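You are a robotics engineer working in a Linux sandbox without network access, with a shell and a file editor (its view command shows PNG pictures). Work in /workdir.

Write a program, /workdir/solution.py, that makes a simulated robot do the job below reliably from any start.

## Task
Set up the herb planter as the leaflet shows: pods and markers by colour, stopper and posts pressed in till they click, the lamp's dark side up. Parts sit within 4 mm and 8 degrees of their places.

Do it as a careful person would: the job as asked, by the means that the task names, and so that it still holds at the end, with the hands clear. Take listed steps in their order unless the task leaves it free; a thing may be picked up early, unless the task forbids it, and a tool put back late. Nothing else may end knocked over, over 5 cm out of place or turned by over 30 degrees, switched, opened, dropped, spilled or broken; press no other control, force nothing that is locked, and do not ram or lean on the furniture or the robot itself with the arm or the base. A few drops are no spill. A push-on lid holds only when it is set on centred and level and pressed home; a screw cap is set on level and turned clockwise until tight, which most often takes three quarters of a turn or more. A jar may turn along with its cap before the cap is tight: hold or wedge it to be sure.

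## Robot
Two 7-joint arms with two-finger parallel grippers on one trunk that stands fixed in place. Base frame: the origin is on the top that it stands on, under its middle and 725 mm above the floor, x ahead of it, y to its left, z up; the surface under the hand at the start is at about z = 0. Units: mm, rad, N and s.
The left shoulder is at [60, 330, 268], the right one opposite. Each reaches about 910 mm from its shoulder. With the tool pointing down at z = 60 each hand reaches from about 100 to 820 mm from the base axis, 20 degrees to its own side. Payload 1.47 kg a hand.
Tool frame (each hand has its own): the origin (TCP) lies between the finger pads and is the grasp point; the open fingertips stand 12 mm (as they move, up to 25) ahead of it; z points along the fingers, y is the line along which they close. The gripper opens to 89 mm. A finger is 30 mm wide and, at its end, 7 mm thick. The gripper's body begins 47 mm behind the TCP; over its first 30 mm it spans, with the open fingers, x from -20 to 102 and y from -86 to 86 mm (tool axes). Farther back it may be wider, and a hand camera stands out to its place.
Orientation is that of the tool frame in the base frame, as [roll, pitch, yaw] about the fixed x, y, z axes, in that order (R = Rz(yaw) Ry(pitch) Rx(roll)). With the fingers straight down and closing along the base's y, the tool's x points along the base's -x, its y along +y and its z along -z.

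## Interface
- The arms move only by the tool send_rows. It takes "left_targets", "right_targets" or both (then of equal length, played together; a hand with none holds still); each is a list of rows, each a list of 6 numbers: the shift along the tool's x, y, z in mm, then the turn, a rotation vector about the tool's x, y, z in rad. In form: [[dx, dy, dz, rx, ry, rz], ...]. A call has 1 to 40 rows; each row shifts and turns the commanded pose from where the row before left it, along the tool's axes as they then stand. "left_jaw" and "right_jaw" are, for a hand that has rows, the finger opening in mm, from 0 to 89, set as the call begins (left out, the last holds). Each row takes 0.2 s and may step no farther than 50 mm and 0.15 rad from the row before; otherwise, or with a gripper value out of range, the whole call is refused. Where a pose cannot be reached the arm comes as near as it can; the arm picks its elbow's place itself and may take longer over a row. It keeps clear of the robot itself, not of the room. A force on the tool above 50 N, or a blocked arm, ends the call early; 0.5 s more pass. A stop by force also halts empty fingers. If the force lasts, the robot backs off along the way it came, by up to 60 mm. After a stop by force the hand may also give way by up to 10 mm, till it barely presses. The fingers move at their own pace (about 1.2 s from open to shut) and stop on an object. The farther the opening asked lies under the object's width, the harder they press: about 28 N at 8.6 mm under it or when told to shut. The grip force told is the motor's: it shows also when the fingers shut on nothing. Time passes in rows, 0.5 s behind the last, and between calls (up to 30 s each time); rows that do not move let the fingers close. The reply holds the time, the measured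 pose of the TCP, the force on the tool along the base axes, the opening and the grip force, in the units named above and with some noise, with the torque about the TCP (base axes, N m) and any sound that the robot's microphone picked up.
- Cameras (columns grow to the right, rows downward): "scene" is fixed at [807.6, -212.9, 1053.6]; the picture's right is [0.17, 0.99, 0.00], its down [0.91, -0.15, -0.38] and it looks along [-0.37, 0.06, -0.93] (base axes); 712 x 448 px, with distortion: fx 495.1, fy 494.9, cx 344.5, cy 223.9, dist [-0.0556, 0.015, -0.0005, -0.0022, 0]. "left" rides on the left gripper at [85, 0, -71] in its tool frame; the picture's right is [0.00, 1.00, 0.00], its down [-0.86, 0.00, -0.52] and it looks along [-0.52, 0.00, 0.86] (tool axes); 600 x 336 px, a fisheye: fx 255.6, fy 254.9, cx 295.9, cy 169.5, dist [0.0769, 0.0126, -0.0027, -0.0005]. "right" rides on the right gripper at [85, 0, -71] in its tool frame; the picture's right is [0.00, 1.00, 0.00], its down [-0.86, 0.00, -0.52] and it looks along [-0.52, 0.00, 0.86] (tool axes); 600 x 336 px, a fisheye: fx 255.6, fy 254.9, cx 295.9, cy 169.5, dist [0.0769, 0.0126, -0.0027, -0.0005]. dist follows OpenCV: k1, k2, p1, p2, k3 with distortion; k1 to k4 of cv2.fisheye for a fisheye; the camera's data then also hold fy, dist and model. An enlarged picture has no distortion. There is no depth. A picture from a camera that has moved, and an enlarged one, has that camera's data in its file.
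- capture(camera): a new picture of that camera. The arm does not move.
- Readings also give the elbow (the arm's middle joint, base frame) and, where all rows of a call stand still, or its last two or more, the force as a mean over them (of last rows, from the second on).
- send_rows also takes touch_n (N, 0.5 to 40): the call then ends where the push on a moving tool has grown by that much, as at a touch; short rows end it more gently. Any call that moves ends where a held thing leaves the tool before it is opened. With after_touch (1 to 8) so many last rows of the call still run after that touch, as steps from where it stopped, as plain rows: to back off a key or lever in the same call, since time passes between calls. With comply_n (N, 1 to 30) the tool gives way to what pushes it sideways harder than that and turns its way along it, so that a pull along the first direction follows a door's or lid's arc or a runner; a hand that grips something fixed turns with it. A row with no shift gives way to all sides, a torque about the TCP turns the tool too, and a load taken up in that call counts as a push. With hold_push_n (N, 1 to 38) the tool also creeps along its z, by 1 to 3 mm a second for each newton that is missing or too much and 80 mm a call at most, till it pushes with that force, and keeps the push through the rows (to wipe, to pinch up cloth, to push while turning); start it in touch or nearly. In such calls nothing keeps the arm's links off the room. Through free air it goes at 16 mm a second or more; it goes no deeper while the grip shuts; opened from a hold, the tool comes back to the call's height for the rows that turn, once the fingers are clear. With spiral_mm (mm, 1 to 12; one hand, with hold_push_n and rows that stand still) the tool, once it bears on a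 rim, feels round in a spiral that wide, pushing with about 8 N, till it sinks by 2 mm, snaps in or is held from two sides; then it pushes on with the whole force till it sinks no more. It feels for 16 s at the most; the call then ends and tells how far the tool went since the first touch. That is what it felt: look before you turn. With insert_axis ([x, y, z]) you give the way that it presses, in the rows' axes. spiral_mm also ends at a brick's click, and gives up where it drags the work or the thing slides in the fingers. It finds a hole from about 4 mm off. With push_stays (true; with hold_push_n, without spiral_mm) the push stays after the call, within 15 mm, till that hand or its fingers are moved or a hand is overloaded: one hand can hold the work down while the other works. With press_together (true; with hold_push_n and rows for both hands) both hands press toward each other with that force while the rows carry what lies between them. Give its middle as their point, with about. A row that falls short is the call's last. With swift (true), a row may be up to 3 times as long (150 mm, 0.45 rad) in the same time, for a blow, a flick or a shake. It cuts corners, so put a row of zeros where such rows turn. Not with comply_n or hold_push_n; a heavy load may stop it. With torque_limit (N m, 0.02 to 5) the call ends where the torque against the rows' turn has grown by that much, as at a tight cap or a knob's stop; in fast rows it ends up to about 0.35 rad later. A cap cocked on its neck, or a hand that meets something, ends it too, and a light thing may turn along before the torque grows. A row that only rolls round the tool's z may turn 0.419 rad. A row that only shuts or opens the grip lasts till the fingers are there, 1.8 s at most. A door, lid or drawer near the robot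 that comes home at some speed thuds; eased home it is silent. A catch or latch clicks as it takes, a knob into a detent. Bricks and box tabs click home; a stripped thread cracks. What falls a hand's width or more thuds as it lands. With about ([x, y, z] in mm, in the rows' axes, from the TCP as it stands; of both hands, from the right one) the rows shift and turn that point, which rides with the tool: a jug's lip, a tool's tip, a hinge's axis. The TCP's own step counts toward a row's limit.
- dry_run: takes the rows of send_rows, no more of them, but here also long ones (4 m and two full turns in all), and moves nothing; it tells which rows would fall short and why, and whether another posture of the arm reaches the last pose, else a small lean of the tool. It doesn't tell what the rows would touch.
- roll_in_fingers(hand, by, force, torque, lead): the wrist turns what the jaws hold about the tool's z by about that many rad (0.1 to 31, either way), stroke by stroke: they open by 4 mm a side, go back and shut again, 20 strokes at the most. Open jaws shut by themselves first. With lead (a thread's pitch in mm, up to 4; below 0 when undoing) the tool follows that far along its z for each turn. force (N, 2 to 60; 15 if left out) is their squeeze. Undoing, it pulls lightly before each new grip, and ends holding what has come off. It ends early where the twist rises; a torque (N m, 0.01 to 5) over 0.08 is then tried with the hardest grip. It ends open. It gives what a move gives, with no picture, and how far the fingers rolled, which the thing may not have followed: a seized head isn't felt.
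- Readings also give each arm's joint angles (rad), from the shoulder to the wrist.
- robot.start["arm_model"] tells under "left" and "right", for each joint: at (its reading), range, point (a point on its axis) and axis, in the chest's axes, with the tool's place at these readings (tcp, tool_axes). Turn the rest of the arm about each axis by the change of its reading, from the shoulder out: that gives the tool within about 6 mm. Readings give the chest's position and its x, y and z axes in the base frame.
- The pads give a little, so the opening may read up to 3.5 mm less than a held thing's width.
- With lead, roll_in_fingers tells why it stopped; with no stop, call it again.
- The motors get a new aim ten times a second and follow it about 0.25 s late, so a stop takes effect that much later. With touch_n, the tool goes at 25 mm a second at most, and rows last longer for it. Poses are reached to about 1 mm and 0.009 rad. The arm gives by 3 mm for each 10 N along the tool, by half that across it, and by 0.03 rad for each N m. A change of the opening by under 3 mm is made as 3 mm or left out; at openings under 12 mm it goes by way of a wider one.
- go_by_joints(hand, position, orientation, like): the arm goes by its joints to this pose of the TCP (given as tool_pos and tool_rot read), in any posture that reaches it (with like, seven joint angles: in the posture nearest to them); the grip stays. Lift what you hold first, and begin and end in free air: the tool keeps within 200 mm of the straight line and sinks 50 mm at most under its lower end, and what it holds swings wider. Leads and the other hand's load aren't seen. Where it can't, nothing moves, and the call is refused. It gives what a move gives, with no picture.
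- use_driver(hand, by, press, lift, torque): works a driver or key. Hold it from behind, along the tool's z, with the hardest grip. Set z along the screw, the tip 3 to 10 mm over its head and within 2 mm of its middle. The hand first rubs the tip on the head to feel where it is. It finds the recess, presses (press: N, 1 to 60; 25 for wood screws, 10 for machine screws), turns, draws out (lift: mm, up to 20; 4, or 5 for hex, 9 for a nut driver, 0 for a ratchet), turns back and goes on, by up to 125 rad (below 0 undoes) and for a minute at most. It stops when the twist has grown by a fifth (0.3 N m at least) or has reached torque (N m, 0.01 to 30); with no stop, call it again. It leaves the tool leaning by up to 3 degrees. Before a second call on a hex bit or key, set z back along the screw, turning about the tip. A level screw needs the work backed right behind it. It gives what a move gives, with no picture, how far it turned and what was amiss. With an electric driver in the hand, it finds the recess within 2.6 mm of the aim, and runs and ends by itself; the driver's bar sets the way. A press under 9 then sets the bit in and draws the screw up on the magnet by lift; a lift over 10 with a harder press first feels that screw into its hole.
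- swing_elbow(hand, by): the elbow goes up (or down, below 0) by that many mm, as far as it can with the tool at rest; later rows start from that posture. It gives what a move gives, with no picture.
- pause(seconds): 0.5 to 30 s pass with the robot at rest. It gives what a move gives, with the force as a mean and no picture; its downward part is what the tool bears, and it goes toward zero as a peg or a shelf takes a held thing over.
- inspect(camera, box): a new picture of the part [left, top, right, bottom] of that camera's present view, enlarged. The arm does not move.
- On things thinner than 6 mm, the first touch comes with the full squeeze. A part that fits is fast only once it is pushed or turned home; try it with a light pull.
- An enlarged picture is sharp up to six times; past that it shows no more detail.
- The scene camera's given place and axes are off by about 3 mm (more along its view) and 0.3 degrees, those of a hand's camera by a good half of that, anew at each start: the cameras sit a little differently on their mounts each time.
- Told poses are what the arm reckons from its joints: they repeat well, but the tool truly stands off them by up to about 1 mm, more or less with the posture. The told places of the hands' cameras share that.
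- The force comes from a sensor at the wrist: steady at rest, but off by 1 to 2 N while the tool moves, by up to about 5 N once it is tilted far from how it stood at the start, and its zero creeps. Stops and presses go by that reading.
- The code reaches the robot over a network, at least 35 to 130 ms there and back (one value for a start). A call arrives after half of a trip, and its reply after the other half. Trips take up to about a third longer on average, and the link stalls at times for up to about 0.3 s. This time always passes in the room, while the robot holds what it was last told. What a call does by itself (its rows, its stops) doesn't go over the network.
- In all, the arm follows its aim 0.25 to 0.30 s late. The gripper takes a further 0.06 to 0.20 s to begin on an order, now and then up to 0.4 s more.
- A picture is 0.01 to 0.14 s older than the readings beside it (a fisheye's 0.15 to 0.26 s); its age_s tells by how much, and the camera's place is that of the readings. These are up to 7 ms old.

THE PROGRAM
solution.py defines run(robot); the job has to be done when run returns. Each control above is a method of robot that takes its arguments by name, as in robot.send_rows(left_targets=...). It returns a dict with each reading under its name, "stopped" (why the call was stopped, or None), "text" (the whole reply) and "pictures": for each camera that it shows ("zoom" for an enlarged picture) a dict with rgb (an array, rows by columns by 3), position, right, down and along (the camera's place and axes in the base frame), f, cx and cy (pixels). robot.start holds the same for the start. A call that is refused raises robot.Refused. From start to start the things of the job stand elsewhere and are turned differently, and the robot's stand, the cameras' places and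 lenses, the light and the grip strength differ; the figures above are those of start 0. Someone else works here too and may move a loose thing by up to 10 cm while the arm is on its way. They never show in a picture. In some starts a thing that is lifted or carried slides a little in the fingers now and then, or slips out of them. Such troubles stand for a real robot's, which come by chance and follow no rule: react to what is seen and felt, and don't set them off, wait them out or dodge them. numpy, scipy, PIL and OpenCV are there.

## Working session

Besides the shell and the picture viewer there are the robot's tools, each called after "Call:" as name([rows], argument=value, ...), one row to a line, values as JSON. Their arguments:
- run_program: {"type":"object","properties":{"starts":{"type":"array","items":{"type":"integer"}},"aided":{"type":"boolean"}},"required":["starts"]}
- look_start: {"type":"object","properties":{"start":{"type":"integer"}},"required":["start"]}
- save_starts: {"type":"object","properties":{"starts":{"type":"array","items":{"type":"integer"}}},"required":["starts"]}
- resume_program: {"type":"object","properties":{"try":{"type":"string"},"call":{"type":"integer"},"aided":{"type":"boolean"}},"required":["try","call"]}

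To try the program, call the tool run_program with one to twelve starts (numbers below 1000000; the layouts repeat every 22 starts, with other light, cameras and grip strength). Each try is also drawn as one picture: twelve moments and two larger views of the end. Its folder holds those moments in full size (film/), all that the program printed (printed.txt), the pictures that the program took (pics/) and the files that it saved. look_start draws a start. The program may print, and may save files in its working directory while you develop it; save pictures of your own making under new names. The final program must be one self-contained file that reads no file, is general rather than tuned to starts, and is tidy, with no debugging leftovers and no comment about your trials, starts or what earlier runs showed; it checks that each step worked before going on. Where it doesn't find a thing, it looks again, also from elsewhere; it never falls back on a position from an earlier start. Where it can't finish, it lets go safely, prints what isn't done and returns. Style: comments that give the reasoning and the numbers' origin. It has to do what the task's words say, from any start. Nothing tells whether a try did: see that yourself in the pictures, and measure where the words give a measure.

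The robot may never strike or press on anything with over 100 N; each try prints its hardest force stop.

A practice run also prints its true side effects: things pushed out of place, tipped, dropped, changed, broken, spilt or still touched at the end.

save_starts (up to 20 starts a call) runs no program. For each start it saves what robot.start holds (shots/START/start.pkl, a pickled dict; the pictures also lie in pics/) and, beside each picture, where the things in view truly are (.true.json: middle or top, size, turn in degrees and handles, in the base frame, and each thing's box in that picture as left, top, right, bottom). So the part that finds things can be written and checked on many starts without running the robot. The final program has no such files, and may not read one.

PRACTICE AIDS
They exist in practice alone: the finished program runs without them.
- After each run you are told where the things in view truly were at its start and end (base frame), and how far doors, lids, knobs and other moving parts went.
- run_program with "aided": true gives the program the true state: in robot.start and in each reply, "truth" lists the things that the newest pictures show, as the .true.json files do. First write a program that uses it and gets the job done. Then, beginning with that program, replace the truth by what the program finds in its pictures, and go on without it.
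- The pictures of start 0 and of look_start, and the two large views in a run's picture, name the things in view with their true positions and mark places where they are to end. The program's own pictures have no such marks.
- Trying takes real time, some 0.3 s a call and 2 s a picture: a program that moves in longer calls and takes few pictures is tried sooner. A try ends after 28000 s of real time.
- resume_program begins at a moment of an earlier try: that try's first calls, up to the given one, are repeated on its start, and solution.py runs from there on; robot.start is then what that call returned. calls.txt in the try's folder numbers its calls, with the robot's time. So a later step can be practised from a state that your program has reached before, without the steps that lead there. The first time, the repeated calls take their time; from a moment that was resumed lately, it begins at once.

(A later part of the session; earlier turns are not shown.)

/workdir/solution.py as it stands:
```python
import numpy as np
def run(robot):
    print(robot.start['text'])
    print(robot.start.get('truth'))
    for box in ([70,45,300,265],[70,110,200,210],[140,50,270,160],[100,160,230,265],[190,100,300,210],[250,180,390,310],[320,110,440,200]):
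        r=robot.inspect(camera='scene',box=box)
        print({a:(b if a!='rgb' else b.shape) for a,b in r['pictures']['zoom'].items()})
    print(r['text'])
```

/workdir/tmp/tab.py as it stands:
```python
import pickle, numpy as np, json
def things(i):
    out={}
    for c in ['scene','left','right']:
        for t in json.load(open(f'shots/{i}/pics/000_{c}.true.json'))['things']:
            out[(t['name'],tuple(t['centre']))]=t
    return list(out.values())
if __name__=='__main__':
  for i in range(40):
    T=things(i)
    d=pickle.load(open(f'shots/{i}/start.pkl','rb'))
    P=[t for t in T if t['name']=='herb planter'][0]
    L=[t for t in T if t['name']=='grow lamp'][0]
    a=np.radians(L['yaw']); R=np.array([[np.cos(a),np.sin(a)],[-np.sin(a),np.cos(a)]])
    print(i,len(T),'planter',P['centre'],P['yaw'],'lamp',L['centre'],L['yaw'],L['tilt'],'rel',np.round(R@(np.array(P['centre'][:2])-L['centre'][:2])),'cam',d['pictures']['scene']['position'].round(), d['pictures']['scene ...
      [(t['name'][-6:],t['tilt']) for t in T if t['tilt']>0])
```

View /workdir/runs/003_start6/film.png

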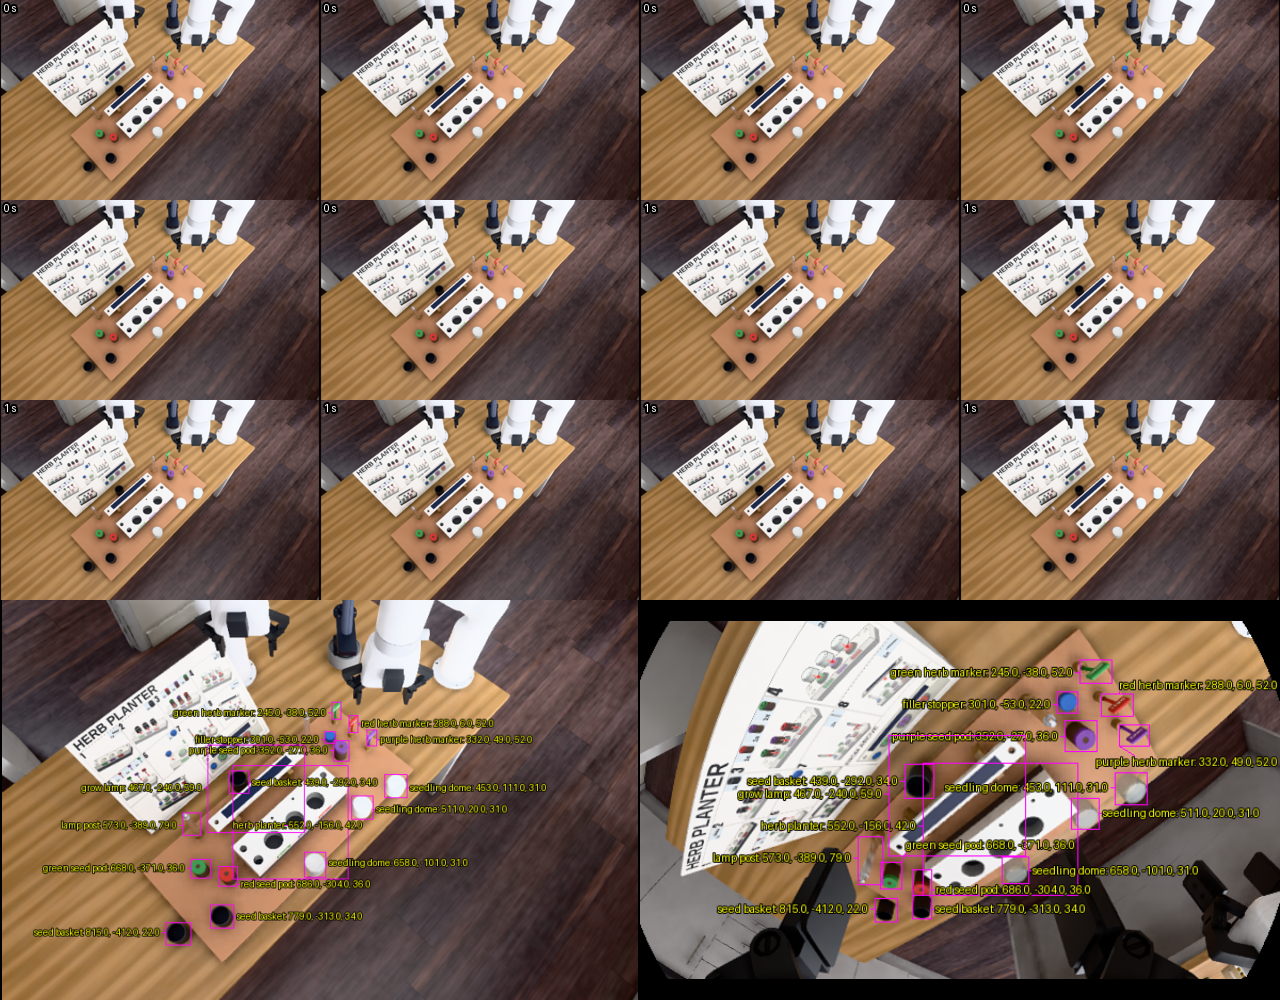

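```bash
cd /workdir; cat > tmp/tab2.py <<'E'
import sys; sys.path.insert(0,'tmp')
from tab import *
for i in range(22):
    T=things(i)
    L=[t for t in T if t['name']=='grow lamp'][0]
    a=np.radians(L['yaw']); R=np.array([[np.cos(a),np.sin(a)],[-np.sin(a),np.cos(a)]])
    s=f"{i} L{L['centre'][:2]} {L['yaw']}: "
    for nm in ['seed basket','seedling dome']:
        s+=' '+nm.split()[1][0].upper()+':'
        for t in T:
            if t['name']==nm:
                p=R@(np.array(t['centre'][:2])-L['centre'][:2])
                s+=f"({p[0]:.0f},{p[1]:.0f},{t['centre'][2]:.0f}"+(f" t{t['tilt']}" if t['tilt'] else '')+")"
    print(s)
for nm in ['green seed pod','red seed pod','purple seed pod','filler stopper','green herb marker','red herb marker','purple herb marker','lamp post']:
    s=nm+': '
    for i in range(22):
        T=things(i)
        L=[t for t in T if t['name']=='grow lamp'][0]
        a=np.radians(L['yaw']); R=np.array([[np.cos(a),np.sin(a)],[-np.sin(a),np.cos(a)]])
        for t in T:
            if t['name']==nm and (i<5 or 'pod' in nm or 'stop' in nm):
                p=R@(np.array(t['centre'][:2])-L['centre'][:2])
                s+=f"({p[0]:.0f},{p[1]:.0f})"
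    print(s)
E
python tmp/tab2.py
```

```text
0 L[396.0, -240.0] 135.0:  B:(-278,-141,34)(-394,12,21 t90)(-235,25,34) D:(123,-233,31)(323,-196,31)(242,-211,31)
1 L[459.0, -219.0] 133.0:  B:(-316,-110,34)(-393,32,22)(-211,-186,34) D:(206,-134,31)(99,-214,31)(-68,-253,27 t23)
2 L[420.0, -50.0] 88.0:  B:(-289,-138,34)(-390,-56,22)(-274,105,21 t90) D:(226,-172,31)(336,-193,31)(4,-211,31)
3 L[414.0, -30.0] 89.0:  B:(-394,2,22)(-397,-77,22)(-255,61,34) D:(-41,70,28 t27)(221,-123,31)(59,-214,31)
4 L[416.0, -41.0] 89.0:  B:(-386,-96,22)(-383,-18,22)(-235,24,34) D:(49,51,31)(76,-212,31)(238,-214,31)
5 L[423.0, -51.0] 91.0:  B:(-318,-139,34)(-390,1,22)(-29,-222,34) D:(206,-134,31)(292,-188,31)(68,-218,31)
6 L[467.0, -240.0] 135.0:  B:(-272,-169,34)(-368,-124,22)(-17,57,34) D:(153,-215,31)(258,-238,31)(-37,-233,31)
7 L[413.0, -33.0] 90.0:  B:(-316,-159,34)(-402,-14,22)(-235,24,34) D:(15,-237,31)(199,-126,31)(101,-249,28 t26)
8 L[404.0, -75.0] 89.0:  B:(-327,-149,34)(-427,-39,22)(-261,-146,34) D:(2,-217,31)(324,-182,31)(115,-249,28 t28)
9 L[467.0, -240.0] 135.0:  B:(-376,81,22)(-302,-124,34)(21,107,22 t90) D:(78,-250,27 t24)(-5,-252,27 t22)(281,-199,31)
10 L[416.0, 15.0] 89.0:  B:(-336,-78,34)(-389,74,22)(-135,-212,34) D:(293,-237,31)(67,-232,31)(206,-191,31)
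11 L[410.0, 67.0] 88.0:  B:(-309,-108,34)(-357,-6,28 t26)(-235,24,34) D:(24,-228,31)(126,-236,31)(300,-251,27 t23)
12 L[456.0, -154.0] 135.0:  B:(-307,-4,34)(-403,-71,22)(-235,24,34) D:(73,-230,31)(208,-139,31)(180,-219,31)
13 L[535.0, 105.0] 178.0:  B:(-312,-81,34)(-335,11,34)(-269,15,34) D:(-40,-223,31)(100,-257,26 t19)(174,-228,31)
14 L[410.0, -150.0] 90.0:  B:(-361,-52,28 t21)(-362,66,27 t20)(-242,5,34) D:(344,-250,25 t16)(178,-226,31)(-15,-257,26 t19)
15 L[467.0, -240.0] 135.0:  B:(-276,27,34)(-380,3,22)(-91,-233,34) D:(-1,-255,26 t20)(297,-208,31)(202,-156,31)
16 L[410.0, -50.0] 90.0:  B:(-375,-91,22)(-356,-15,28 t27)(-252,37,34) D:(294,75,26 t20)(272,-234,31)(-19,-216,31)
17 L[410.0, 0.0] 90.0:  B:(-361,-86,27 t21)(-307,84,22)(-100,109,22 t90) D:(-45,39,31)(283,-214,31)(127,-250,28 t26)
18 L[535.0, 116.0] 178.0:  B:(-295,-71,34)(-369,-125,22)(-36,112,22 t90) D:(54,55,31)(325,-207,31)(10,-236,31)
19 L[428.0, -133.0] 88.0:  B:(-394,-47,21 t90)(-357,23,28 t25)(-80,59,34) D:(205,-136,31)(289,-191,31)(112,-230,31)
20 L[417.0, -42.0] 89.0:  B:(-406,13,22)(-304,26,34)(-268,-185,34) D:(207,-187,31)(355,-238,25 t16)(0,-239,31)
21 L[406.0, -106.0] 135.0:  B:(-273,-175,34)(-370,-122,22)(-87,59,34) D:(285,-213,31)(288,76,26 t20)(-8,-249,28 t28)
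green seed pod: (-247,-73)(-234,-52)(-235,-52)(-235,-49)(-235,-51)(-234,-52)(-235,-49)(-229,-39)(-267,-69)(-235,-49)(-235,-48)(-229,-73)(-214,-69)(-215,-73)(-235,-50)(-224,-39)(-235,-50)(-235,-50)(-235,-48)(-251,-56)(-235,-49)(-234,-50)
red seed pod: (-168,-202)(-250,-117)(-185,-146)(-167,-208)(-247,-105)(-214,-156)(-200,-110)(-185,-170)(-145,-211)(-233,-103)(-209,-151)(-236,-156)(-255,-146)(-187,-174)(-238,-178)(-209,-204)(-268,-161)(-224,-153)(-219,-158)(-240,-162)(-226,-103)(-240,-105)
purple seed pod: (222,-66)(190,-15)(187,-65)(197,-29)(200,-50)(200,-50)(232,-69)(201,-48)(181,-35)(199,-49)(187,-65)(214,-66)(201,-49)(201,-49)(192,-70)(208,-88)(230,-87)(200,-50)(181,-31)(187,-69)(214,-69)(201,-49)
filler stopper: (250,-15)(250,-14)(250,-13)(250,-16)(250,-15)(251,-13)(250,-15)(250,-13)(250,-71)(250,-15)(250,-17)(251,-13)(250,-14)(251,-13)(250,-15)(250,-15)(250,-15)(250,-15)(250,-16)(250,-16)(250,-16)(250,-14)
green herb marker: (300,14)(300,15)(300,15)(300,13)(300,14)
red herb marker: (300,-48)(300,-46)(300,-46)(300,-49)(300,-48)
purple herb marker: (299,-110)(301,-108)(301,-108)(300,-111)(300,-109)
lamp post: (-180,30)(-180,28)(-180,28)(-180,31)(-181,29)
```

```bash
cd /workdir; mkdir -p dev; cat > dev/base0.py <<'E'
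import numpy as np, time, pickle, os
from scipy.spatial.transform import Rotation as Rot
def Rdown(yaw, pitch=0.0):
    c,s=np.cos(yaw),np.sin(yaw)
    R=np.array([[c,s,0],[s,-c,0],[0,0,-1.0]])
    return R@Rot.from_rotvec([0,pitch,0]).as_matrix()
class B:
    def __init__(s,robot):
        s.r=robot; s.last=robot.start; s.n=0
    def pose(s,h):
        return np.array(s.last[h+'_tool_pos'],float), Rot.from_euler('xyz',s.last[h+'_tool_rot']).as_matrix()
    def rows(s,p0,R0,p1,R1,step=40,turn=0.14):
        rv=Rot.from_matrix(R0.T@R1).as_rotvec()
        n=int(max(1,np.ceil(np.linalg.norm(p1-p0)/step),np.ceil(np.linalg.norm(rv)/turn)))
        out=[];R=R0;dR=Rot.from_rotvec(rv/n).as_matrix()
        for i in range(n):
            out.append([*map(float,R.T@(p1-p0)/n),*map(float,rv/n)]);R=R@dR
        return out
    def go(s,h,p,R=None,jaw=None,step=40,show=True,**kw):
        p0,R0=s.pose(h); p=np.array(p,float)
        R=R0 if R is None else R
        rows=s.rows(p0,R0,p,R,step)
        for i in range(0,len(rows),40):
            s.send(h,rows[i:i+40],jaw,show,**kw)
        p1,R1=s.pose(h)
        print('   err',(p1-p).round(1),Rot.from_matrix(R1@R.T).as_rotvec().round(4))
    def send(s,h,rows,jaw=None,show=True,**kw):
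        a={h+'_targets':rows}
        if jaw is not None: a[h+'_jaw']=jaw
        t=time.time(); s.last=r=s.r.send_rows(**a,**kw)
        extra=[l for l in r['text'].split('\n') if not l.startswith(('left_','right_','chest','time_s'))]
        if show: print(h,len(rows),'t',r['time_s'],'real',round(time.time()-t,1),r[h+'_tool_pos'],'F',r[h+'_contact_force'],'M',r[h+'_moment'],'w',r[h+'_grip_width'],r[h+'_grip_force'],'q',np.round(r[h+'_joint angles'],2).tolist(),r['stopped'],list(r['pictures']),extra)
        return r
    def keep(s,name,r):
        pickle.dump(dict(r),open(name+'.pkl','wb'))
E
cat dev/base0.py > solution.py; cat >> solution.py <<'E'
def run(robot):
    b=B(robot)
    print(os.getcwd(), os.cpu_count())
    b.go('left',[400,400,300],Rdown(np.pi))
    print(b.last['text']); print(b.last.keys())
    b.go('right',[400,-450,300],Rdown(np.pi))
    r=robot.capture(camera='scene'); b.keep('s0',r)
    print(robot.dry_run(right_targets=[[-600,0,0,0,0,0]]))
    print(robot.dry_run(right_targets=[[0,0,0,0,0,2.0]])['text'])
    print(robot.dry_run(right_targets=[[0,0,0,0,0,-2.0]])['text'])
    for k,box in enumerate(([150,110,350,236],[340,110,540,236],[150,190,350,316],[340,190,540,316],[250,180,440,300],[200,0,450,140])):
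        b.keep(f'z{k}',robot.inspect(camera='scene',box=box))
    k=0
    for yaw in (np.pi,np.pi/2,0,-np.pi/2):
        b.go('right',[530,0,200],Rdown(yaw))
        b.keep(f'h{k}',robot.capture(camera='right'))
        t=time.time()
        b.keep(f'hz{k}',robot.inspect(camera='right',box=[120,20,480,222]));k+=1
        print(time.time()-t)
E
```

```text
(no output)
```

Call:
run_program(starts=[17], aided=true)

```text
start 17: the program ran to its end; ended at 17 s after 24 calls; force stops 0; side effects: none; picture: runs/005_start17/film.png
truly, at the start (base frame, mm): herb planter middle [530.0, 0.0, 42.0], turned 90.0 degrees; seed basket middle [496.0, -361.0, 27.0], turned -14.0 degrees; green seed pod middle [460.0, -235.0, 36.0], turned 90.0 degrees; seedling dome middle [371.0, -45.0, 31.0], turned -89.0 degrees; green herb marker middle [396.0, 300.0, 52.0], turned 90.0 degrees; seed basket middle [326.0, -307.0, 22.0], turned -104.0 degrees; purple seed pod middle [460.0, 200.0, 36.0], turned 90.0 degrees; seedling dome middle [624.0, 283.0, 31.0], turned -77.0 degrees; purple herb marker middle [520.0, 300.0, 52.0], turned 90.0 degrees; seed basket middle [301.0, -100.0, 22.0], turned 80.0 degrees; red seed pod middle [563.0, -224.0, 36.0], turned 128.0 degrees; seedling dome middle [660.0, 127.0, 28.0], turned -48.0 degrees; red herb marker middle [458.0, 300.0, 52.0], turned 90.0 degrees; grow lamp middle [410.0, 0.0, 59.0], turned 90.0 degrees; filler stopper middle [425.0, 250.0, 22.0], turned 90.0 degrees; lamp post middle [380.0, -180.0, 79.0], turned 90.0 degrees
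truly, at the end (base frame, mm): herb planter middle [530.0, 0.0, 42.0], turned 90.0 degrees; seed basket middle [496.0, -361.0, 27.0], turned -14.0 degrees; green seed pod middle [460.0, -235.0, 36.0], turned 90.0 degrees; seedling dome middle [371.0, -45.0, 31.0], turned -89.0 degrees; green herb marker middle [396.0, 300.0, 52.0], turned 90.0 degrees; seed basket middle [326.0, -307.0, 22.0], turned -104.0 degrees; purple seed pod middle [460.0, 200.0, 36.0], turned 90.0 degrees; seedling dome middle [624.0, 283.0, 31.0], turned -77.0 degrees; purple herb marker middle [520.0, 300.0, 52.0], turned 90.0 degrees; seed basket middle [301.0, -100.0, 22.0], turned 80.0 degrees; red seed pod middle [563.0, -224.0, 36.0], turned 128.0 degrees; seedling dome middle [660.0, 127.0, 28.0], turned -48.0 degrees; red herb marker middle [458.0, 300.0, 52.0], turned 90.0 degrees; grow lamp middle [410.0, 0.0, 59.0], turned 90.0 degrees; filler stopper middle [425.0, 250.0, 22.0], turned 90.0 degrees; lamp post middle [380.0, -180.0, 79.0], turned 90.0 degrees
0, 'foot_top_z': [12.0, 49.0]}, {'name': 'purple herb marker', 'centre': [520.0, 300.0, 52.0], 'size': [32.0, 6.0, 80.0], 'yaw': 90.0, 'tilt': 0, 'foot_top_z': [12.0, 92.0]}, {'name': 'seed basket', 'centre': [301.0, -100.0, 22.0], 'size': [44.0, 44.0, 44.0], 'yaw': 80.0, 'tilt': 90, 'foot_top_z': [-3.0, 48.0]}, {'name': 'red seed pod', 'centre': [563.0, -224.0, 36.0], 'size': [36.0, 36.0, 48.0], 'yaw': 128.0, 'tilt': 0, 'foot_top_z': [12.0, 60.0]}, {'name': 'seedling dome', 'centre': [660.0, 127.0, 28.0], 'size': [52.0, 52.0, 37.0], 'yaw': -48.0, 'tilt': 26, 'foot_top_z': [-5.0, 60.0]}, {'name': 'red herb marker', 'centre': [458.0, 300.0, 52.0], 'size': [32.0, 6.0, 80.0], 'yaw': 90.0, 'tilt': 0, 'foot_top_z': [12.0, 92.0]},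 {'name': 'grow lamp', 'centre': [410.0, 0.0, 59.0], 'size': [296.0, 36.0, 13.0], 'yaw': 90.0, 'tilt': 0, 'foot_top_z': [52.0, 65.0]}, {'name': 'filler stopper', 'centre': [425.0, 250.0, 22.0], 'size': [30.0, 30.0, 20.0], 'yaw': 90.0, 'tilt': 0, 'foot_top_z': [12.0, 32.0]}, {'name': 'lamp post', 'centre': [380.0, -180.0, 79.0], 'size': [16.0, 16.0, 134.0], 'yaw': 90.0, 'tilt': 0, 'foot_top_z': [12.0, 146.0]}], 'pictures': {}}
every row is in reach
right hand would fall short: row 1 (row 1: the arm would meet the robot's body; short by 0.0 mm and 1.1 rad; another posture of the arm reaches the last pose)
right 13 t 7.8 real 1.8 [531.8, 0.7, 199.7] F [-0.2, -0.1, 0.0] M [0.01, -0.03, 0.0] w 88.7 0.0 q [1.3, 0.53, -0.87, 1.61, 0.42, 1.21, -2.8] None [] ["right joints allow a turn about the tool's z of: [6.109, -0.349]"]
   err [ 1.8  0.7 -0.3] [-0.0036  0.002  -0.0004]
0.5431289672851562
right 12 t 10.9 real 1.6 [530.2, 0.2, 199.6] F [-0.4, -0.3, -0.2] M [0.04, -0.05, 0.01] w 88.7 0.0 q [1.48, 0.68, -1.15, 1.61, 0.64, 1.28, -1.35] None [] ["right joints allow a turn about the tool's z of: [4.712, -1.92]"]
   err [ 0.2  0.2 -0.4] [-0.     -0.0036 -0.0068]
0.5412046909332275
right 12 t 13.9 real 1.7 [529.5, 0.3, 199.1] F [-0.4, -0.4, -0.3] M [0.06, -0.06, 0.0] w 88.7 0.1 q [1.56, 0.89, -1.39, 1.58, 0.88, 1.43, 0.09] None [] ["right joints allow a turn about the tool's z of: [3.142, -3.491]"]
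   err [-0.5  0.3 -0.9] [0.0016 0.002  0.003 ]
0.7502498626708984
right 12 t 17.1 real 1.7 [529.6, 0.2, 200.8] F [-0.8, -0.5, -0.4] M [0.06, -0.12, 0.0] w 88.7 0.1 q [1.57, 1.06, -1.57, 1.56, 1.06, 1.57, 1.58] None [] ["right joints allow a turn about the tool's z of: [1.571, -5.061]"]
   err [-0.4  0.2  0.8] [ 0.     -0.0016  0.0018]
0.7207715511322021
```

```bash
cd /workdir; cut -c1-420 runs/005_start17/printed.txt | head -32; ls runs/005_start17; python - <<'E'
import cv2,glob,numpy as np,pickle
def L(n):
    d=pickle.load(open(f'runs/005_start17/{n}.pkl','rb'))['pictures']; p=list(d.values())[0]; print(n,p['rgb'].shape,p['f'],p['cx'],p['cy'],p['position'],p['along']); return p['rgb'][:,:,::-1]
m=np.vstack([np.hstack([L(f'h{k}')[:336],cv2.resize(L(f'hz{k}'),(600,336))]) for k in range(4)])
cv2.imwrite('tmp/a.png',m)
E
```

```text
/workdir/runs/005_start17 2
left 6 t 1.8 real 1.0 [400.1, 400.4, 300.0] F [-0.1, 0.0, -0.1] M [0.0, -0.01, 0.0] w 88.7 0.1 q [1.08, -0.88, -0.88, 2.22, -0.63, 1.58, -2.72] None [] ["left joints allow a turn about the tool's z of: [1.047, -6.283]"]
   err [0.1 0.4 0. ] [-0.0016  0.     -0.0004]
time_s: 1.8
left_tool_pos: [400.1, 400.4, 300.0]
left_tool_rot: [-3.14, 0.0, -3.142]
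left_contact_force: [-0.1, 0.0, -0.1]
left_moment: [0.0, -0.01, 0.0]
left_grip_width: 88.7
left_grip_force: 0.1
left_joint angles: [1.079, -0.876, -0.876, 2.215, -0.63, 1.578, -2.724]
left_elbow: [-0.9, 528.0, 481.9]
right_tool_pos: [354.3, -166.8, 341.3]
right_tool_rot: [3.141, 0.0, -3.14]
right_contact_force: [0.1, -0.1, 0.1]
right_moment: [0.02, 0.01, 0.0]
right_grip_width: 88.7
right_grip_force: 0.1
right_joint angles: [1.082, -0.541, -0.426, 2.164, -0.216, 1.48, -2.412]
right_elbow: [28.1, -436.9, 543.9]
left joints allow a turn about the tool's z of: [1.047, -6.283]
chest position: [-0.1, -0.1, 268.1]
chest axes: [[1.0, 0.0001, 0.0], [-0.0001, 1.0, 0.0], [0.0, 0.0, 1.0]]
dict_keys(['stopped', 'text', 'time_s', 'left_tool_pos', 'left_tool_rot', 'left_contact_force', 'left_moment', 'left_grip_width', 'left_grip_force', 'left_joint angles', 'left_elbow', 'right_tool_pos', 'right_tool_rot', 'right_contact_force', 'right_moment', 'right_grip_width', 'right_grip_force', 'right_joint angles', 'right_elbow', "left joints allow a turn about the tool's z of", 'chest position', 'chest axes', 't
right 8 t 4.1 real 1.3 [399.4, -451.0, 299.9] F [0.2, -0.3, -0.4] M [0.04, 0.03, 0.0] w 88.7 0.0 q [0.93, -0.81, -0.9, 2.18, -0.6, 1.54, -2.91] None [] ["right joints allow a turn about the tool's z of: [6.283, -0.873]"]
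   err [-0.6 -1.  -0.1] [0.0016 0.     0.0016]
{'stopped': None, 'text': 'right hand would fall short: row 1 (row 1: joint 7 at its end (1 is at the shoulder); short by 295.0 mm and 0.0 rad; no clear posture reaches the last pose from here)', 'right hand would fall short': 'row 1 (row 1: joint 7 at its end (1 is at the shoulder); short by 295.0 mm and 0.0 rad; no clear posture reaches the last pose from here)', 'truth': [{'name': 'herb planter', 'centre': [530.0,
every row is in reach
right hand would fall short: row 1 (row 1: the arm would meet the robot's body; short by 0.0 mm and 1.1 rad; another posture of the arm reaches the last pose)
right 13 t 7.8 real 1.8 [531.8, 0.7, 199.7] F [-0.2, -0.1, 0.0] M [0.01, -0.03, 0.0] w 88.7 0.0 q [1.3, 0.53, -0.87, 1.61, 0.42, 1.21, -2.8] None [] ["right joints allow a turn about the tool's z of: [6.109, -0.349]"]
   err [ 1.8  0.7 -0.3] [-0.0036  0.002  -0.0004]
0.5431289672851562
calls.txt
film
film.png
h0.pkl
h1.pkl
h2.pkl
h3.pkl
hz0.pkl
hz1.pkl
hz2.pkl
hz3.pkl
pics
printed.txt
s0.pkl
solution.py
z0.pkl
z1.pkl
z2.pkl
z3.pkl
z4.pkl
z5.pkl
h0 (336, 600, 3) 255.6 295.9 169.5 [4.472e+02 2.000e-01 2.694e+02] [ 0.5165 -0.0019 -0.8564]
hz0 (600, 600, 3) 334.5 290.8 385.5 [4.471e+02 2.000e-01 2.692e+02] [ 0.5164 -0.0013 -0.8564]
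h1 (336, 600, 3) 255.6 295.9 169.5 [529.9  85.  269.1] [ 2.000e-04 -5.183e-01 -8.552e-01]
hz1 (600, 600, 3) 334.5 290.8 385.5 [529.8  84.9 269.2] [ 3.000e-04 -5.182e-01 -8.552e-01]
h2 (336, 600, 3) 255.6 295.9 169.5 [614.3   1.4 268.8] [-0.5183 -0.001  -0.8552]
hz2 (600, 600, 3) 334.5 290.8 385.5 [614.3   1.5 268.8] [-5.178e-01 -8.000e-04 -8.555e-01]
h3 (336, 600, 3) 255.6 295.9 169.5 [530.4 -84.8 270.7] [ 0.0016  0.5161 -0.8566]
hz3 (600, 600, 3) 334.5 290.8 385.5 [530.3 -84.7 270.8] [ 0.0018  0.516  -0.8566]
```

View /workdir/tmp/a.png

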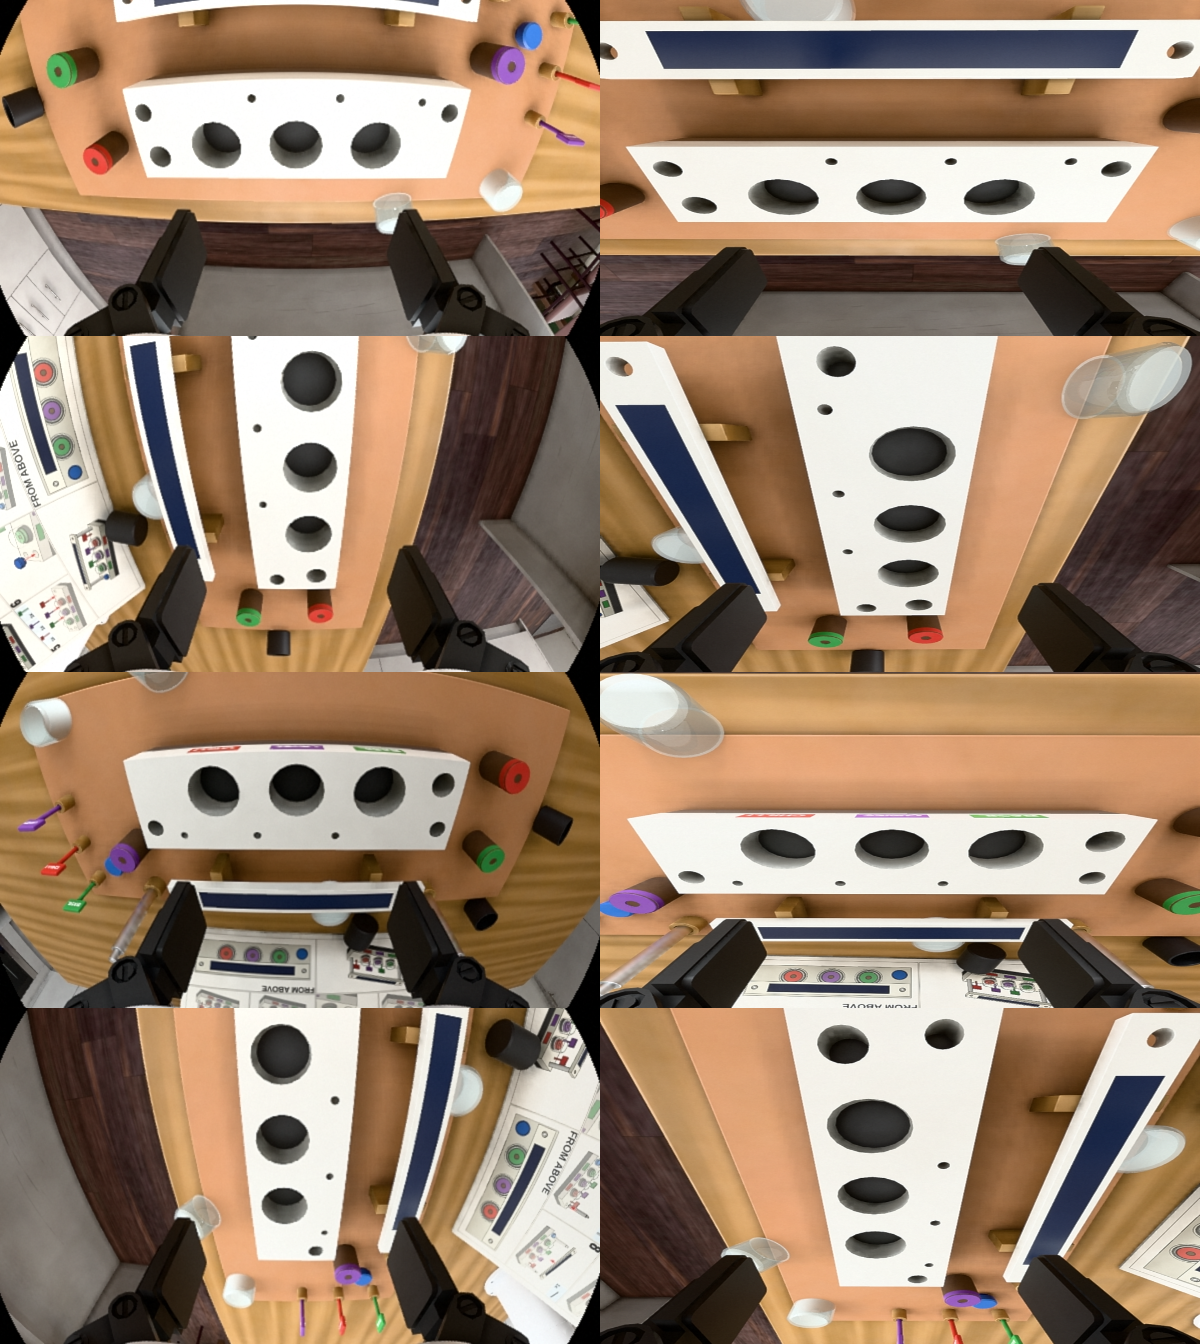

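```bash
cd /workdir; cat > dev/cam0.py <<'E'
import numpy as np, cv2, pickle
def project(c,P):
    P=np.asarray(P,float)
    R=np.array([c['right'],c['down'],c['along']])
    q=(P-c['position'])@R.T
    x,y,z=q[...,0],q[...,1],q[...,2]
    m=c.get('model'); fy=c.get('fy',c['f'])
    if m=='fisheye':
        r=np.hypot(x,y)+1e-12; th=np.arctan2(r,z); k=c['dist']
        td=th*(1+k[0]*th**2+k[1]*th**4+k[2]*th**6+k[3]*th**8)
        a,b=x/r*td,y/r*td
    else:
        a,b=x/z,y/z
        if m=='radial':
            k1,k2,p1,p2,k3=c['dist']; r2=a*a+b*b; g=1+k1*r2+k2*r2*r2+k3*r2**3
            a,b=a*g+2*p1*a*b+p2*(r2+2*a*a), b*g+p1*(r2+2*b*b)+2*p2*a*b
    return np.stack([c['f']*a+c['cx'],fy*b+c['cy']],-1)
def rect(c,x0,x1,y0,y1,z,s=4):
    X,Y=np.meshgrid(np.arange(x0,x1,1/s),np.arange(y0,y1,1/s),indexing='ij')
    uv=project(c,np.stack([X,Y,np.full_like(X,z)],-1)).astype(np.float32)
    return cv2.remap(c['rgb'],uv[...,0],uv[...,1],cv2.INTER_CUBIC)
def load(f):
    return list(pickle.load(open(f,'rb'))['pictures'].values())[0]
E
python - <<'E'
import sys; sys.path.insert(0,'dev')
from cam0 import *
for n in ['h0','hz0','h1','hz1','h2','hz2','h3','hz3','z4']:
    c=load(f'runs/005_start17/{n}.pkl')
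    im=rect(c,470,590,-170,170,72)
    g=im.min(2).astype(float)
    w=np.percentile(g,85)
    m=(g>0.8*w).astype(np.uint8)
    cs,h=cv2.findContours(m,cv2.RETR_CCOMP,cv2.CHAIN_APPROX_NONE)
    out=[]
    for cc,hh in zip(cs,h[0]):
        if hh[3]>=0 and len(cc)>50:
            (a,b),(d1,d2),_=cv2.fitEllipse(cc)
            out.append((round(a/4-170,1),round(530-(b/4+470),1),round((d1+d2)/8,1)))
    print(n,sorted(out))
ims=[load(f'runs/005_start17/z{k}.pkl')['rgb'] for k in range(6)]
print([i.shape for i in ims])
ims=[i[:448] for i in ims]
cv2.imwrite('tmp/a.png',np.vstack([np.hstack(ims[0:2]),np.hstack(ims[2:4])])[:,:,::-1])
E
```

```text
h0 [(-134.7, 21.6, 17.3), (-128.6, -22.4, 23.1), (-70.6, -12.2, 45.8), (-35.8, 29.8, 7.5), (-0.7, -12.0, 45.8), (34.2, 30.0, 7.4), (69.5, -11.9, 45.9), (104.6, 30.1, 7.5), (133.6, 22.2, 17.4)]
hz0 [(-134.2, 21.9, 17.3), (-128.0, -22.0, 23.1), (-70.2, -11.8, 45.8), (-35.4, 30.4, 7.7), (-0.3, -11.5, 45.9), (34.6, 30.6, 7.6), (69.8, -11.3, 45.9), (104.7, 30.9, 7.6), (133.8, 22.9, 17.3)]
h1 [(-131.5, 22.2, 17.8), (-125.6, -21.8, 23.2), (-67.6, -11.9, 45.8), (-32.9, 30.1, 7.6), (2.1, -11.8, 45.7), (36.8, 30.2, 7.4), (71.7, -11.9, 45.3)]
hz1 [(-132.8, 21.5, 17.3), (-126.6, -22.4, 23.1), (-68.6, -12.4, 45.6), (-33.9, 30.0, 7.6), (1.4, -11.9, 45.6), (36.0, 30.3, 7.6), (71.2, -11.5, 45.6), (105.9, 30.6, 7.6), (134.8, 22.7, 17.1)]
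h2 [(-132.0, 20.3, 18.2), (-126.1, -23.3, 23.9), (-68.4, -13.4, 46.2), (-33.5, 28.3, 8.2), (1.2, -13.4, 45.9), (36.0, 28.4, 8.0), (70.7, -13.4, 45.6), (105.4, 28.3, 7.8), (134.1, 20.4, 17.3)]
hz2 [(-132.2, 20.2, 17.2), (-126.2, -23.6, 22.8), (-68.4, -13.8, 45.3), (-63.6, -49.1, 25.7), (-33.7, 28.3, 7.5), (1.2, -49.1, 26.5), (1.2, -13.9, 45.1), (35.9, 28.3, 7.5), (63.6, -49.0, 29.0), (70.7, -14.0, 44.8), (105.4, 28.4, 7.4), (134.2, 20.3, 16.9)]
h3 [(-71.3, -12.5, 45.7), (-36.5, 29.4, 7.7), (-1.7, -12.5, 45.7), (33.3, 29.4, 7.6), (67.8, -12.5, 45.5), (102.7, 29.1, 7.4), (131.4, 21.2, 17.0)]
hz3 [(-135.2, 21.8, 17.3), (-129.2, -22.2, 23.1), (-71.3, -12.2, 45.8), (-36.3, 29.7, 7.7), (-1.5, -12.3, 45.7), (33.5, 29.6, 7.6), (68.2, -12.4, 45.4), (103.1, 29.6, 7.5), (131.9, 21.5, 17.0)]
z4 [(-133.1, 24.7, 17.3), (-127.0, -19.3, 23.0), (-69.1, -9.3, 45.7), (-34.1, 32.9, 7.6), (0.2, -43.8, 32.2), (0.9, -9.2, 45.7), (35.9, 32.9, 7.5), (70.9, -9.2, 45.6), (105.9, 33.0, 7.5), (135.0, 25.0, 17.2)]
[(449, 712, 3), (449, 712, 3), (449, 712, 3), (449, 712, 3), (449, 712, 3), (449, 712, 3)]
```

View /workdir/tmp/a.png

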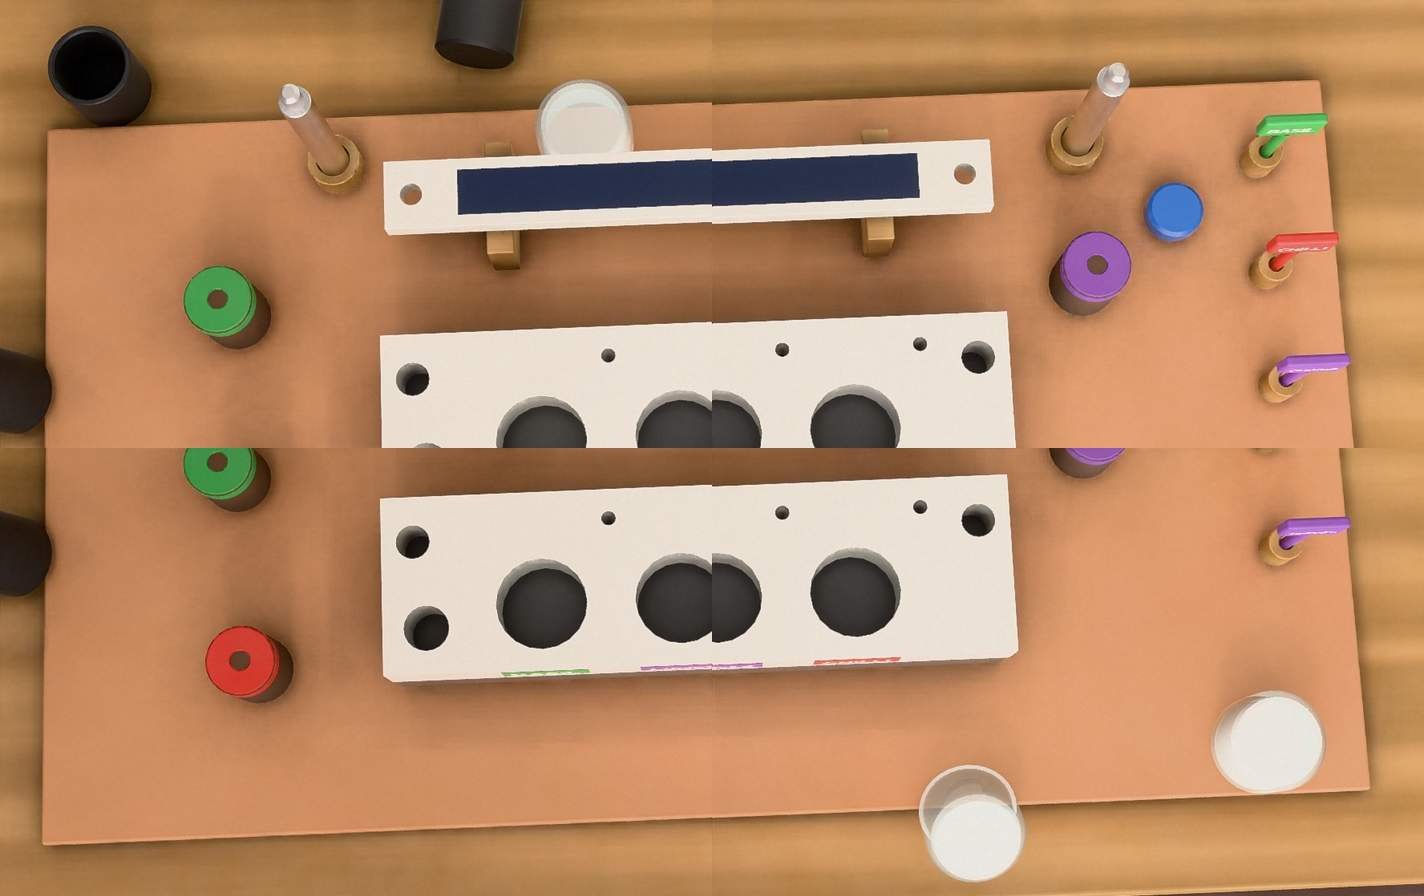

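```bash
cd /workdir; cat dev/base0.py dev/cam0.py > solution.py; cat >> solution.py <<'E'
def run(robot):
    b=B(robot)
    sc=robot.start['pictures']['scene']
    def zoom(name,P,half):
        uv=project(sc,P); d=np.linalg.norm(np.array(P)-sc['position']); h=half*sc['f']/d
        b.keep(name,robot.inspect(camera='scene',box=[int(max(0,uv[0]-h)),int(max(0,uv[1]-h)),int(min(711,uv[0]+h)),int(min(447,uv[1]+h))]))
    b.go('left',[400,500,320],Rdown(np.pi))
    b.go('right',[400,-450,350],Rdown(np.pi))
    b.keep('s0',robot.capture(camera='scene'))
    for k,t in enumerate(robot.start['truth']):
        print(k,t)
        zoom(f'o{k}',t['centre'],max(60,max(t['size'])*0.6))
    zoom('post',[389,140,79],85)
    zoom('leaf',[200,-40,150],300)
    # gripper square to the view
    P=np.array([560,200,250.]); d=P-sc['position']; d/=np.linalg.norm(d)
    z=np.array([0,0,-1.]); z-=d*(z@d); z/=np.linalg.norm(z)
    R=np.column_stack([-d,np.cross(z,-d),z])
    b.go('left',[520,250,300],Rdown(np.pi*0.7))
    b.go('left',P,R)
    for w in (89,60,44,20,0):
        b.send('left',[[0]*6]*8,jaw=w)
        zoom(f'g{w}',P-z*70,125)
    b.go('left',P,R@Rot.from_rotvec([0,0,-np.pi/2]).as_matrix(),jaw=44)
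    zoom('gs',P-z*70,140)
    b.keep('s1',robot.capture(camera='scene'))
E
```

```text
(no output)
```

Call:
run_program(starts=[4], aided=true)

```text
start 4: the program ran to its end; ended at 28 s after 36 calls; force stops 0; side effects: none; picture: runs/006_start4/film.png
truly, at the start (base frame, mm): herb planter middle [536.0, -43.0, 42.0], turned 89.0 degrees; seed basket middle [505.0, -429.0, 22.0], turned -135.0 degrees; green seed pod middle [463.0, -277.0, 36.0], turned 89.0 degrees; seedling dome middle [366.0, 9.0, 31.0], turned 62.0 degrees; green herb marker middle [407.0, 259.0, 52.0], turned 89.0 degrees; seed basket middle [427.0, -424.0, 22.0], turned -84.0 degrees; purple seed pod middle [469.0, 158.0, 36.0], turned 89.0 degrees; seedling dome middle [629.0, 31.0, 31.0], turned -27.0 degrees; purple herb marker middle [530.0, 257.0, 52.0], turned 89.0 degrees; seed basket middle [388.0, -276.0, 34.0], turned 89.0 degrees; red seed pod middle [517.0, -290.0, 36.0], turned 83.0 degrees; seedling dome middle [634.0, 193.0, 31.0], turned 160.0 degrees; red herb marker middle [469.0, 258.0, 52.0], turned 89.0 degrees; grow lamp middle [416.0, -41.0, 59.0], turned 89.0 degrees; filler stopper middle [435.0, 209.0, 22.0], turned 89.0 degrees; lamp post middle [384.0, -221.0, 79.0], turned 89.0 degrees
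truly, at the end (base frame, mm): herb planter middle [536.0, -43.0, 42.0], turned 89.0 degrees; seed basket middle [505.0, -429.0, 22.0], turned -135.0 degrees; green seed pod middle [463.0, -277.0, 36.0], turned 89.0 degrees; seedling dome middle [366.0, 9.0, 31.0], turned 62.0 degrees; green herb marker middle [407.0, 259.0, 52.0], turned 89.0 degrees; seed basket middle [427.0, -424.0, 22.0], turned -84.0 degrees; purple seed pod middle [469.0, 158.0, 36.0], turned 89.0 degrees; seedling dome middle [629.0, 31.0, 31.0], turned -27.0 degrees; purple herb marker middle [530.0, 257.0, 52.0], turned 89.0 degrees; seed basket middle [388.0, -276.0, 34.0], turned 89.0 degrees; red seed pod middle [517.0, -290.0, 36.0], turned 83.0 degrees; seedling dome middle [634.0, 193.0, 31.0], turned 160.0 degrees; red herb marker middle [469.0, 258.0, 52.0], turned 89.0 degrees; grow lamp middle [416.0, -41.0, 59.0], turned 89.0 degrees; filler stopper middle [435.0, 209.0, 22.0], turned 89.0 degrees; lamp post middle [384.0, -221.0, 79.0], turned 89.0 degrees
t': 0, 'foot_top_z': [12.0, 92.0]}
13 {'name': 'grow lamp', 'centre': [416.0, -41.0, 59.0], 'size': [296.0, 36.0, 13.0], 'yaw': 89.0, 'tilt': 0, 'foot_top_z': [52.0, 65.0]}
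14 {'name': 'filler stopper', 'centre': [435.0, 209.0, 22.0], 'size': [30.0, 30.0, 20.0], 'yaw': 89.0, 'tilt': 0, 'foot_top_z': [12.0, 32.0]}
15 {'name': 'lamp post', 'centre': [384.0, -221.0, 79.0], 'size': [16.0, 16.0, 134.0], 'yaw': 89.0, 'tilt': 0, 'foot_top_z': [12.0, 146.0]}
left 7 t 9.8 real 1.2 [520.3, 250.5, 298.9] F [-0.6, -0.3, 0.2] M [0.03, -0.09, -0.01] w 88.8 0.1 q [2.25, -1.37, -0.99, 1.76, -1.22, 2.08, -3.06] None [] ["left joints allow a turn about the tool's z of: [0.0, -6.283]"]
   err [ 0.3  0.5 -1.1] [-0.0033  0.0045 -0.0011]
left 13 t 11.3 real 0.9 [521.3, 248.5, 297.0] F [0.2, 0.2, 0.1] M [-0.03, 0.02, 0.0] w 88.8 0.1 q [2.5, -1.62, -0.75, 1.75, -1.5, 2.42, -3.06] None [] ['left hand out of reach, approached as far as the arm can: row 1 (row 1: joint 7 at its end (1 is at the shoulder); short by 2.0 mm and 0.052 rad)', "left joints allow a turn about the tool's z of: [0.0, -6.109]"]
   err [-38.7  48.5  47. ] [-0.825   0.1476  1.4399]
left 8 t 14.3 real 1.7 [522.2, 247.9, 296.9] F [0.0, -0.1, 0.2] M [0.02, -0.01, 0.01] w 88.8 0.0 q [2.5, -1.62, -0.75, 1.74, -1.5, 2.42, -3.06] None [] ["left joints allow a turn about the tool's z of: [0.0, -6.109]"]
left 8 t 17.2 real 1.3 [522.1, 248.0, 296.9] F [0.3, -0.1, 0.1] M [0.01, 0.04, 0.01] w 60.0 0.1 q [2.5, -1.62, -0.75, 1.74, -1.5, 2.42, -3.06] None [] ["left joints allow a turn about the tool's z of: [0.0, -6.109]"]
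left 8 t 20.0 real 1.2 [522.1, 248.0, 296.9] F [0.1, -0.2, 0.1] M [0.02, 0.0, 0.01] w 43.9 0.0 q [2.5, -1.62, -0.75, 1.74, -1.5, 2.42, -3.06] None [] ["left joints allow a turn about the tool's z of: [0.0, -6.109]"]
left 8 t 23.1 real 1.4 [522.2, 248.0, 296.9] F [0.0, -0.1, 0.2] M [0.02, 0.0, 0.01] w 19.9 0.0 q [2.5, -1.62, -0.75, 1.74, -1.5, 2.42, -3.06] None [] ["left joints allow a turn about the tool's z of: [0.0, -6.109]"]
left 8 t 26.0 real 1.7 [522.2, 248.0, 296.8] F [0.0, -0.2, 0.1] M [0.02, -0.01, 0.01] w 0.0 22.8 q [2.5, -1.62, -0.75, 1.74, -1.5, 2.42, -3.06] None [] ["left joints allow a turn about the tool's z of: [0.0, -6.109]"]
left 6 t 28.0 real 1.1 [559.4, 199.2, 250.4] F [0.2, -2.0, 1.3] M [0.07, 0.19, 0.21] w 43.7 0.0 q [2.41, -1.51, -1.13, 2.24, -2.06, 2.2, -2.94] None [] ["left joints allow a turn about the tool's z of: [0.175, -6.283]"]
   err [-0.6 -0.8  0.4] [-0.0004 -0.003   0.0044]
```

```bash
cd /workdir; python - <<'E'
import sys; sys.path.insert(0,'dev')
from cam0 import *
L=lambda n: cv2.resize(load(f'runs/006_start4/{n}.pkl')['rgb'],(475,475),interpolation=cv2.INTER_AREA)
print(load('runs/006_start4/o3.pkl')['rgb'].shape)
cv2.imwrite('tmp/a.png',np.vstack([np.hstack([L(n) for n in r]) for r in (['o11','o7','o3'],['o12','o14','post'],['o1','gs','g20'])])[:,:,::-1])
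E
```

```text
(449, 712, 3)
```

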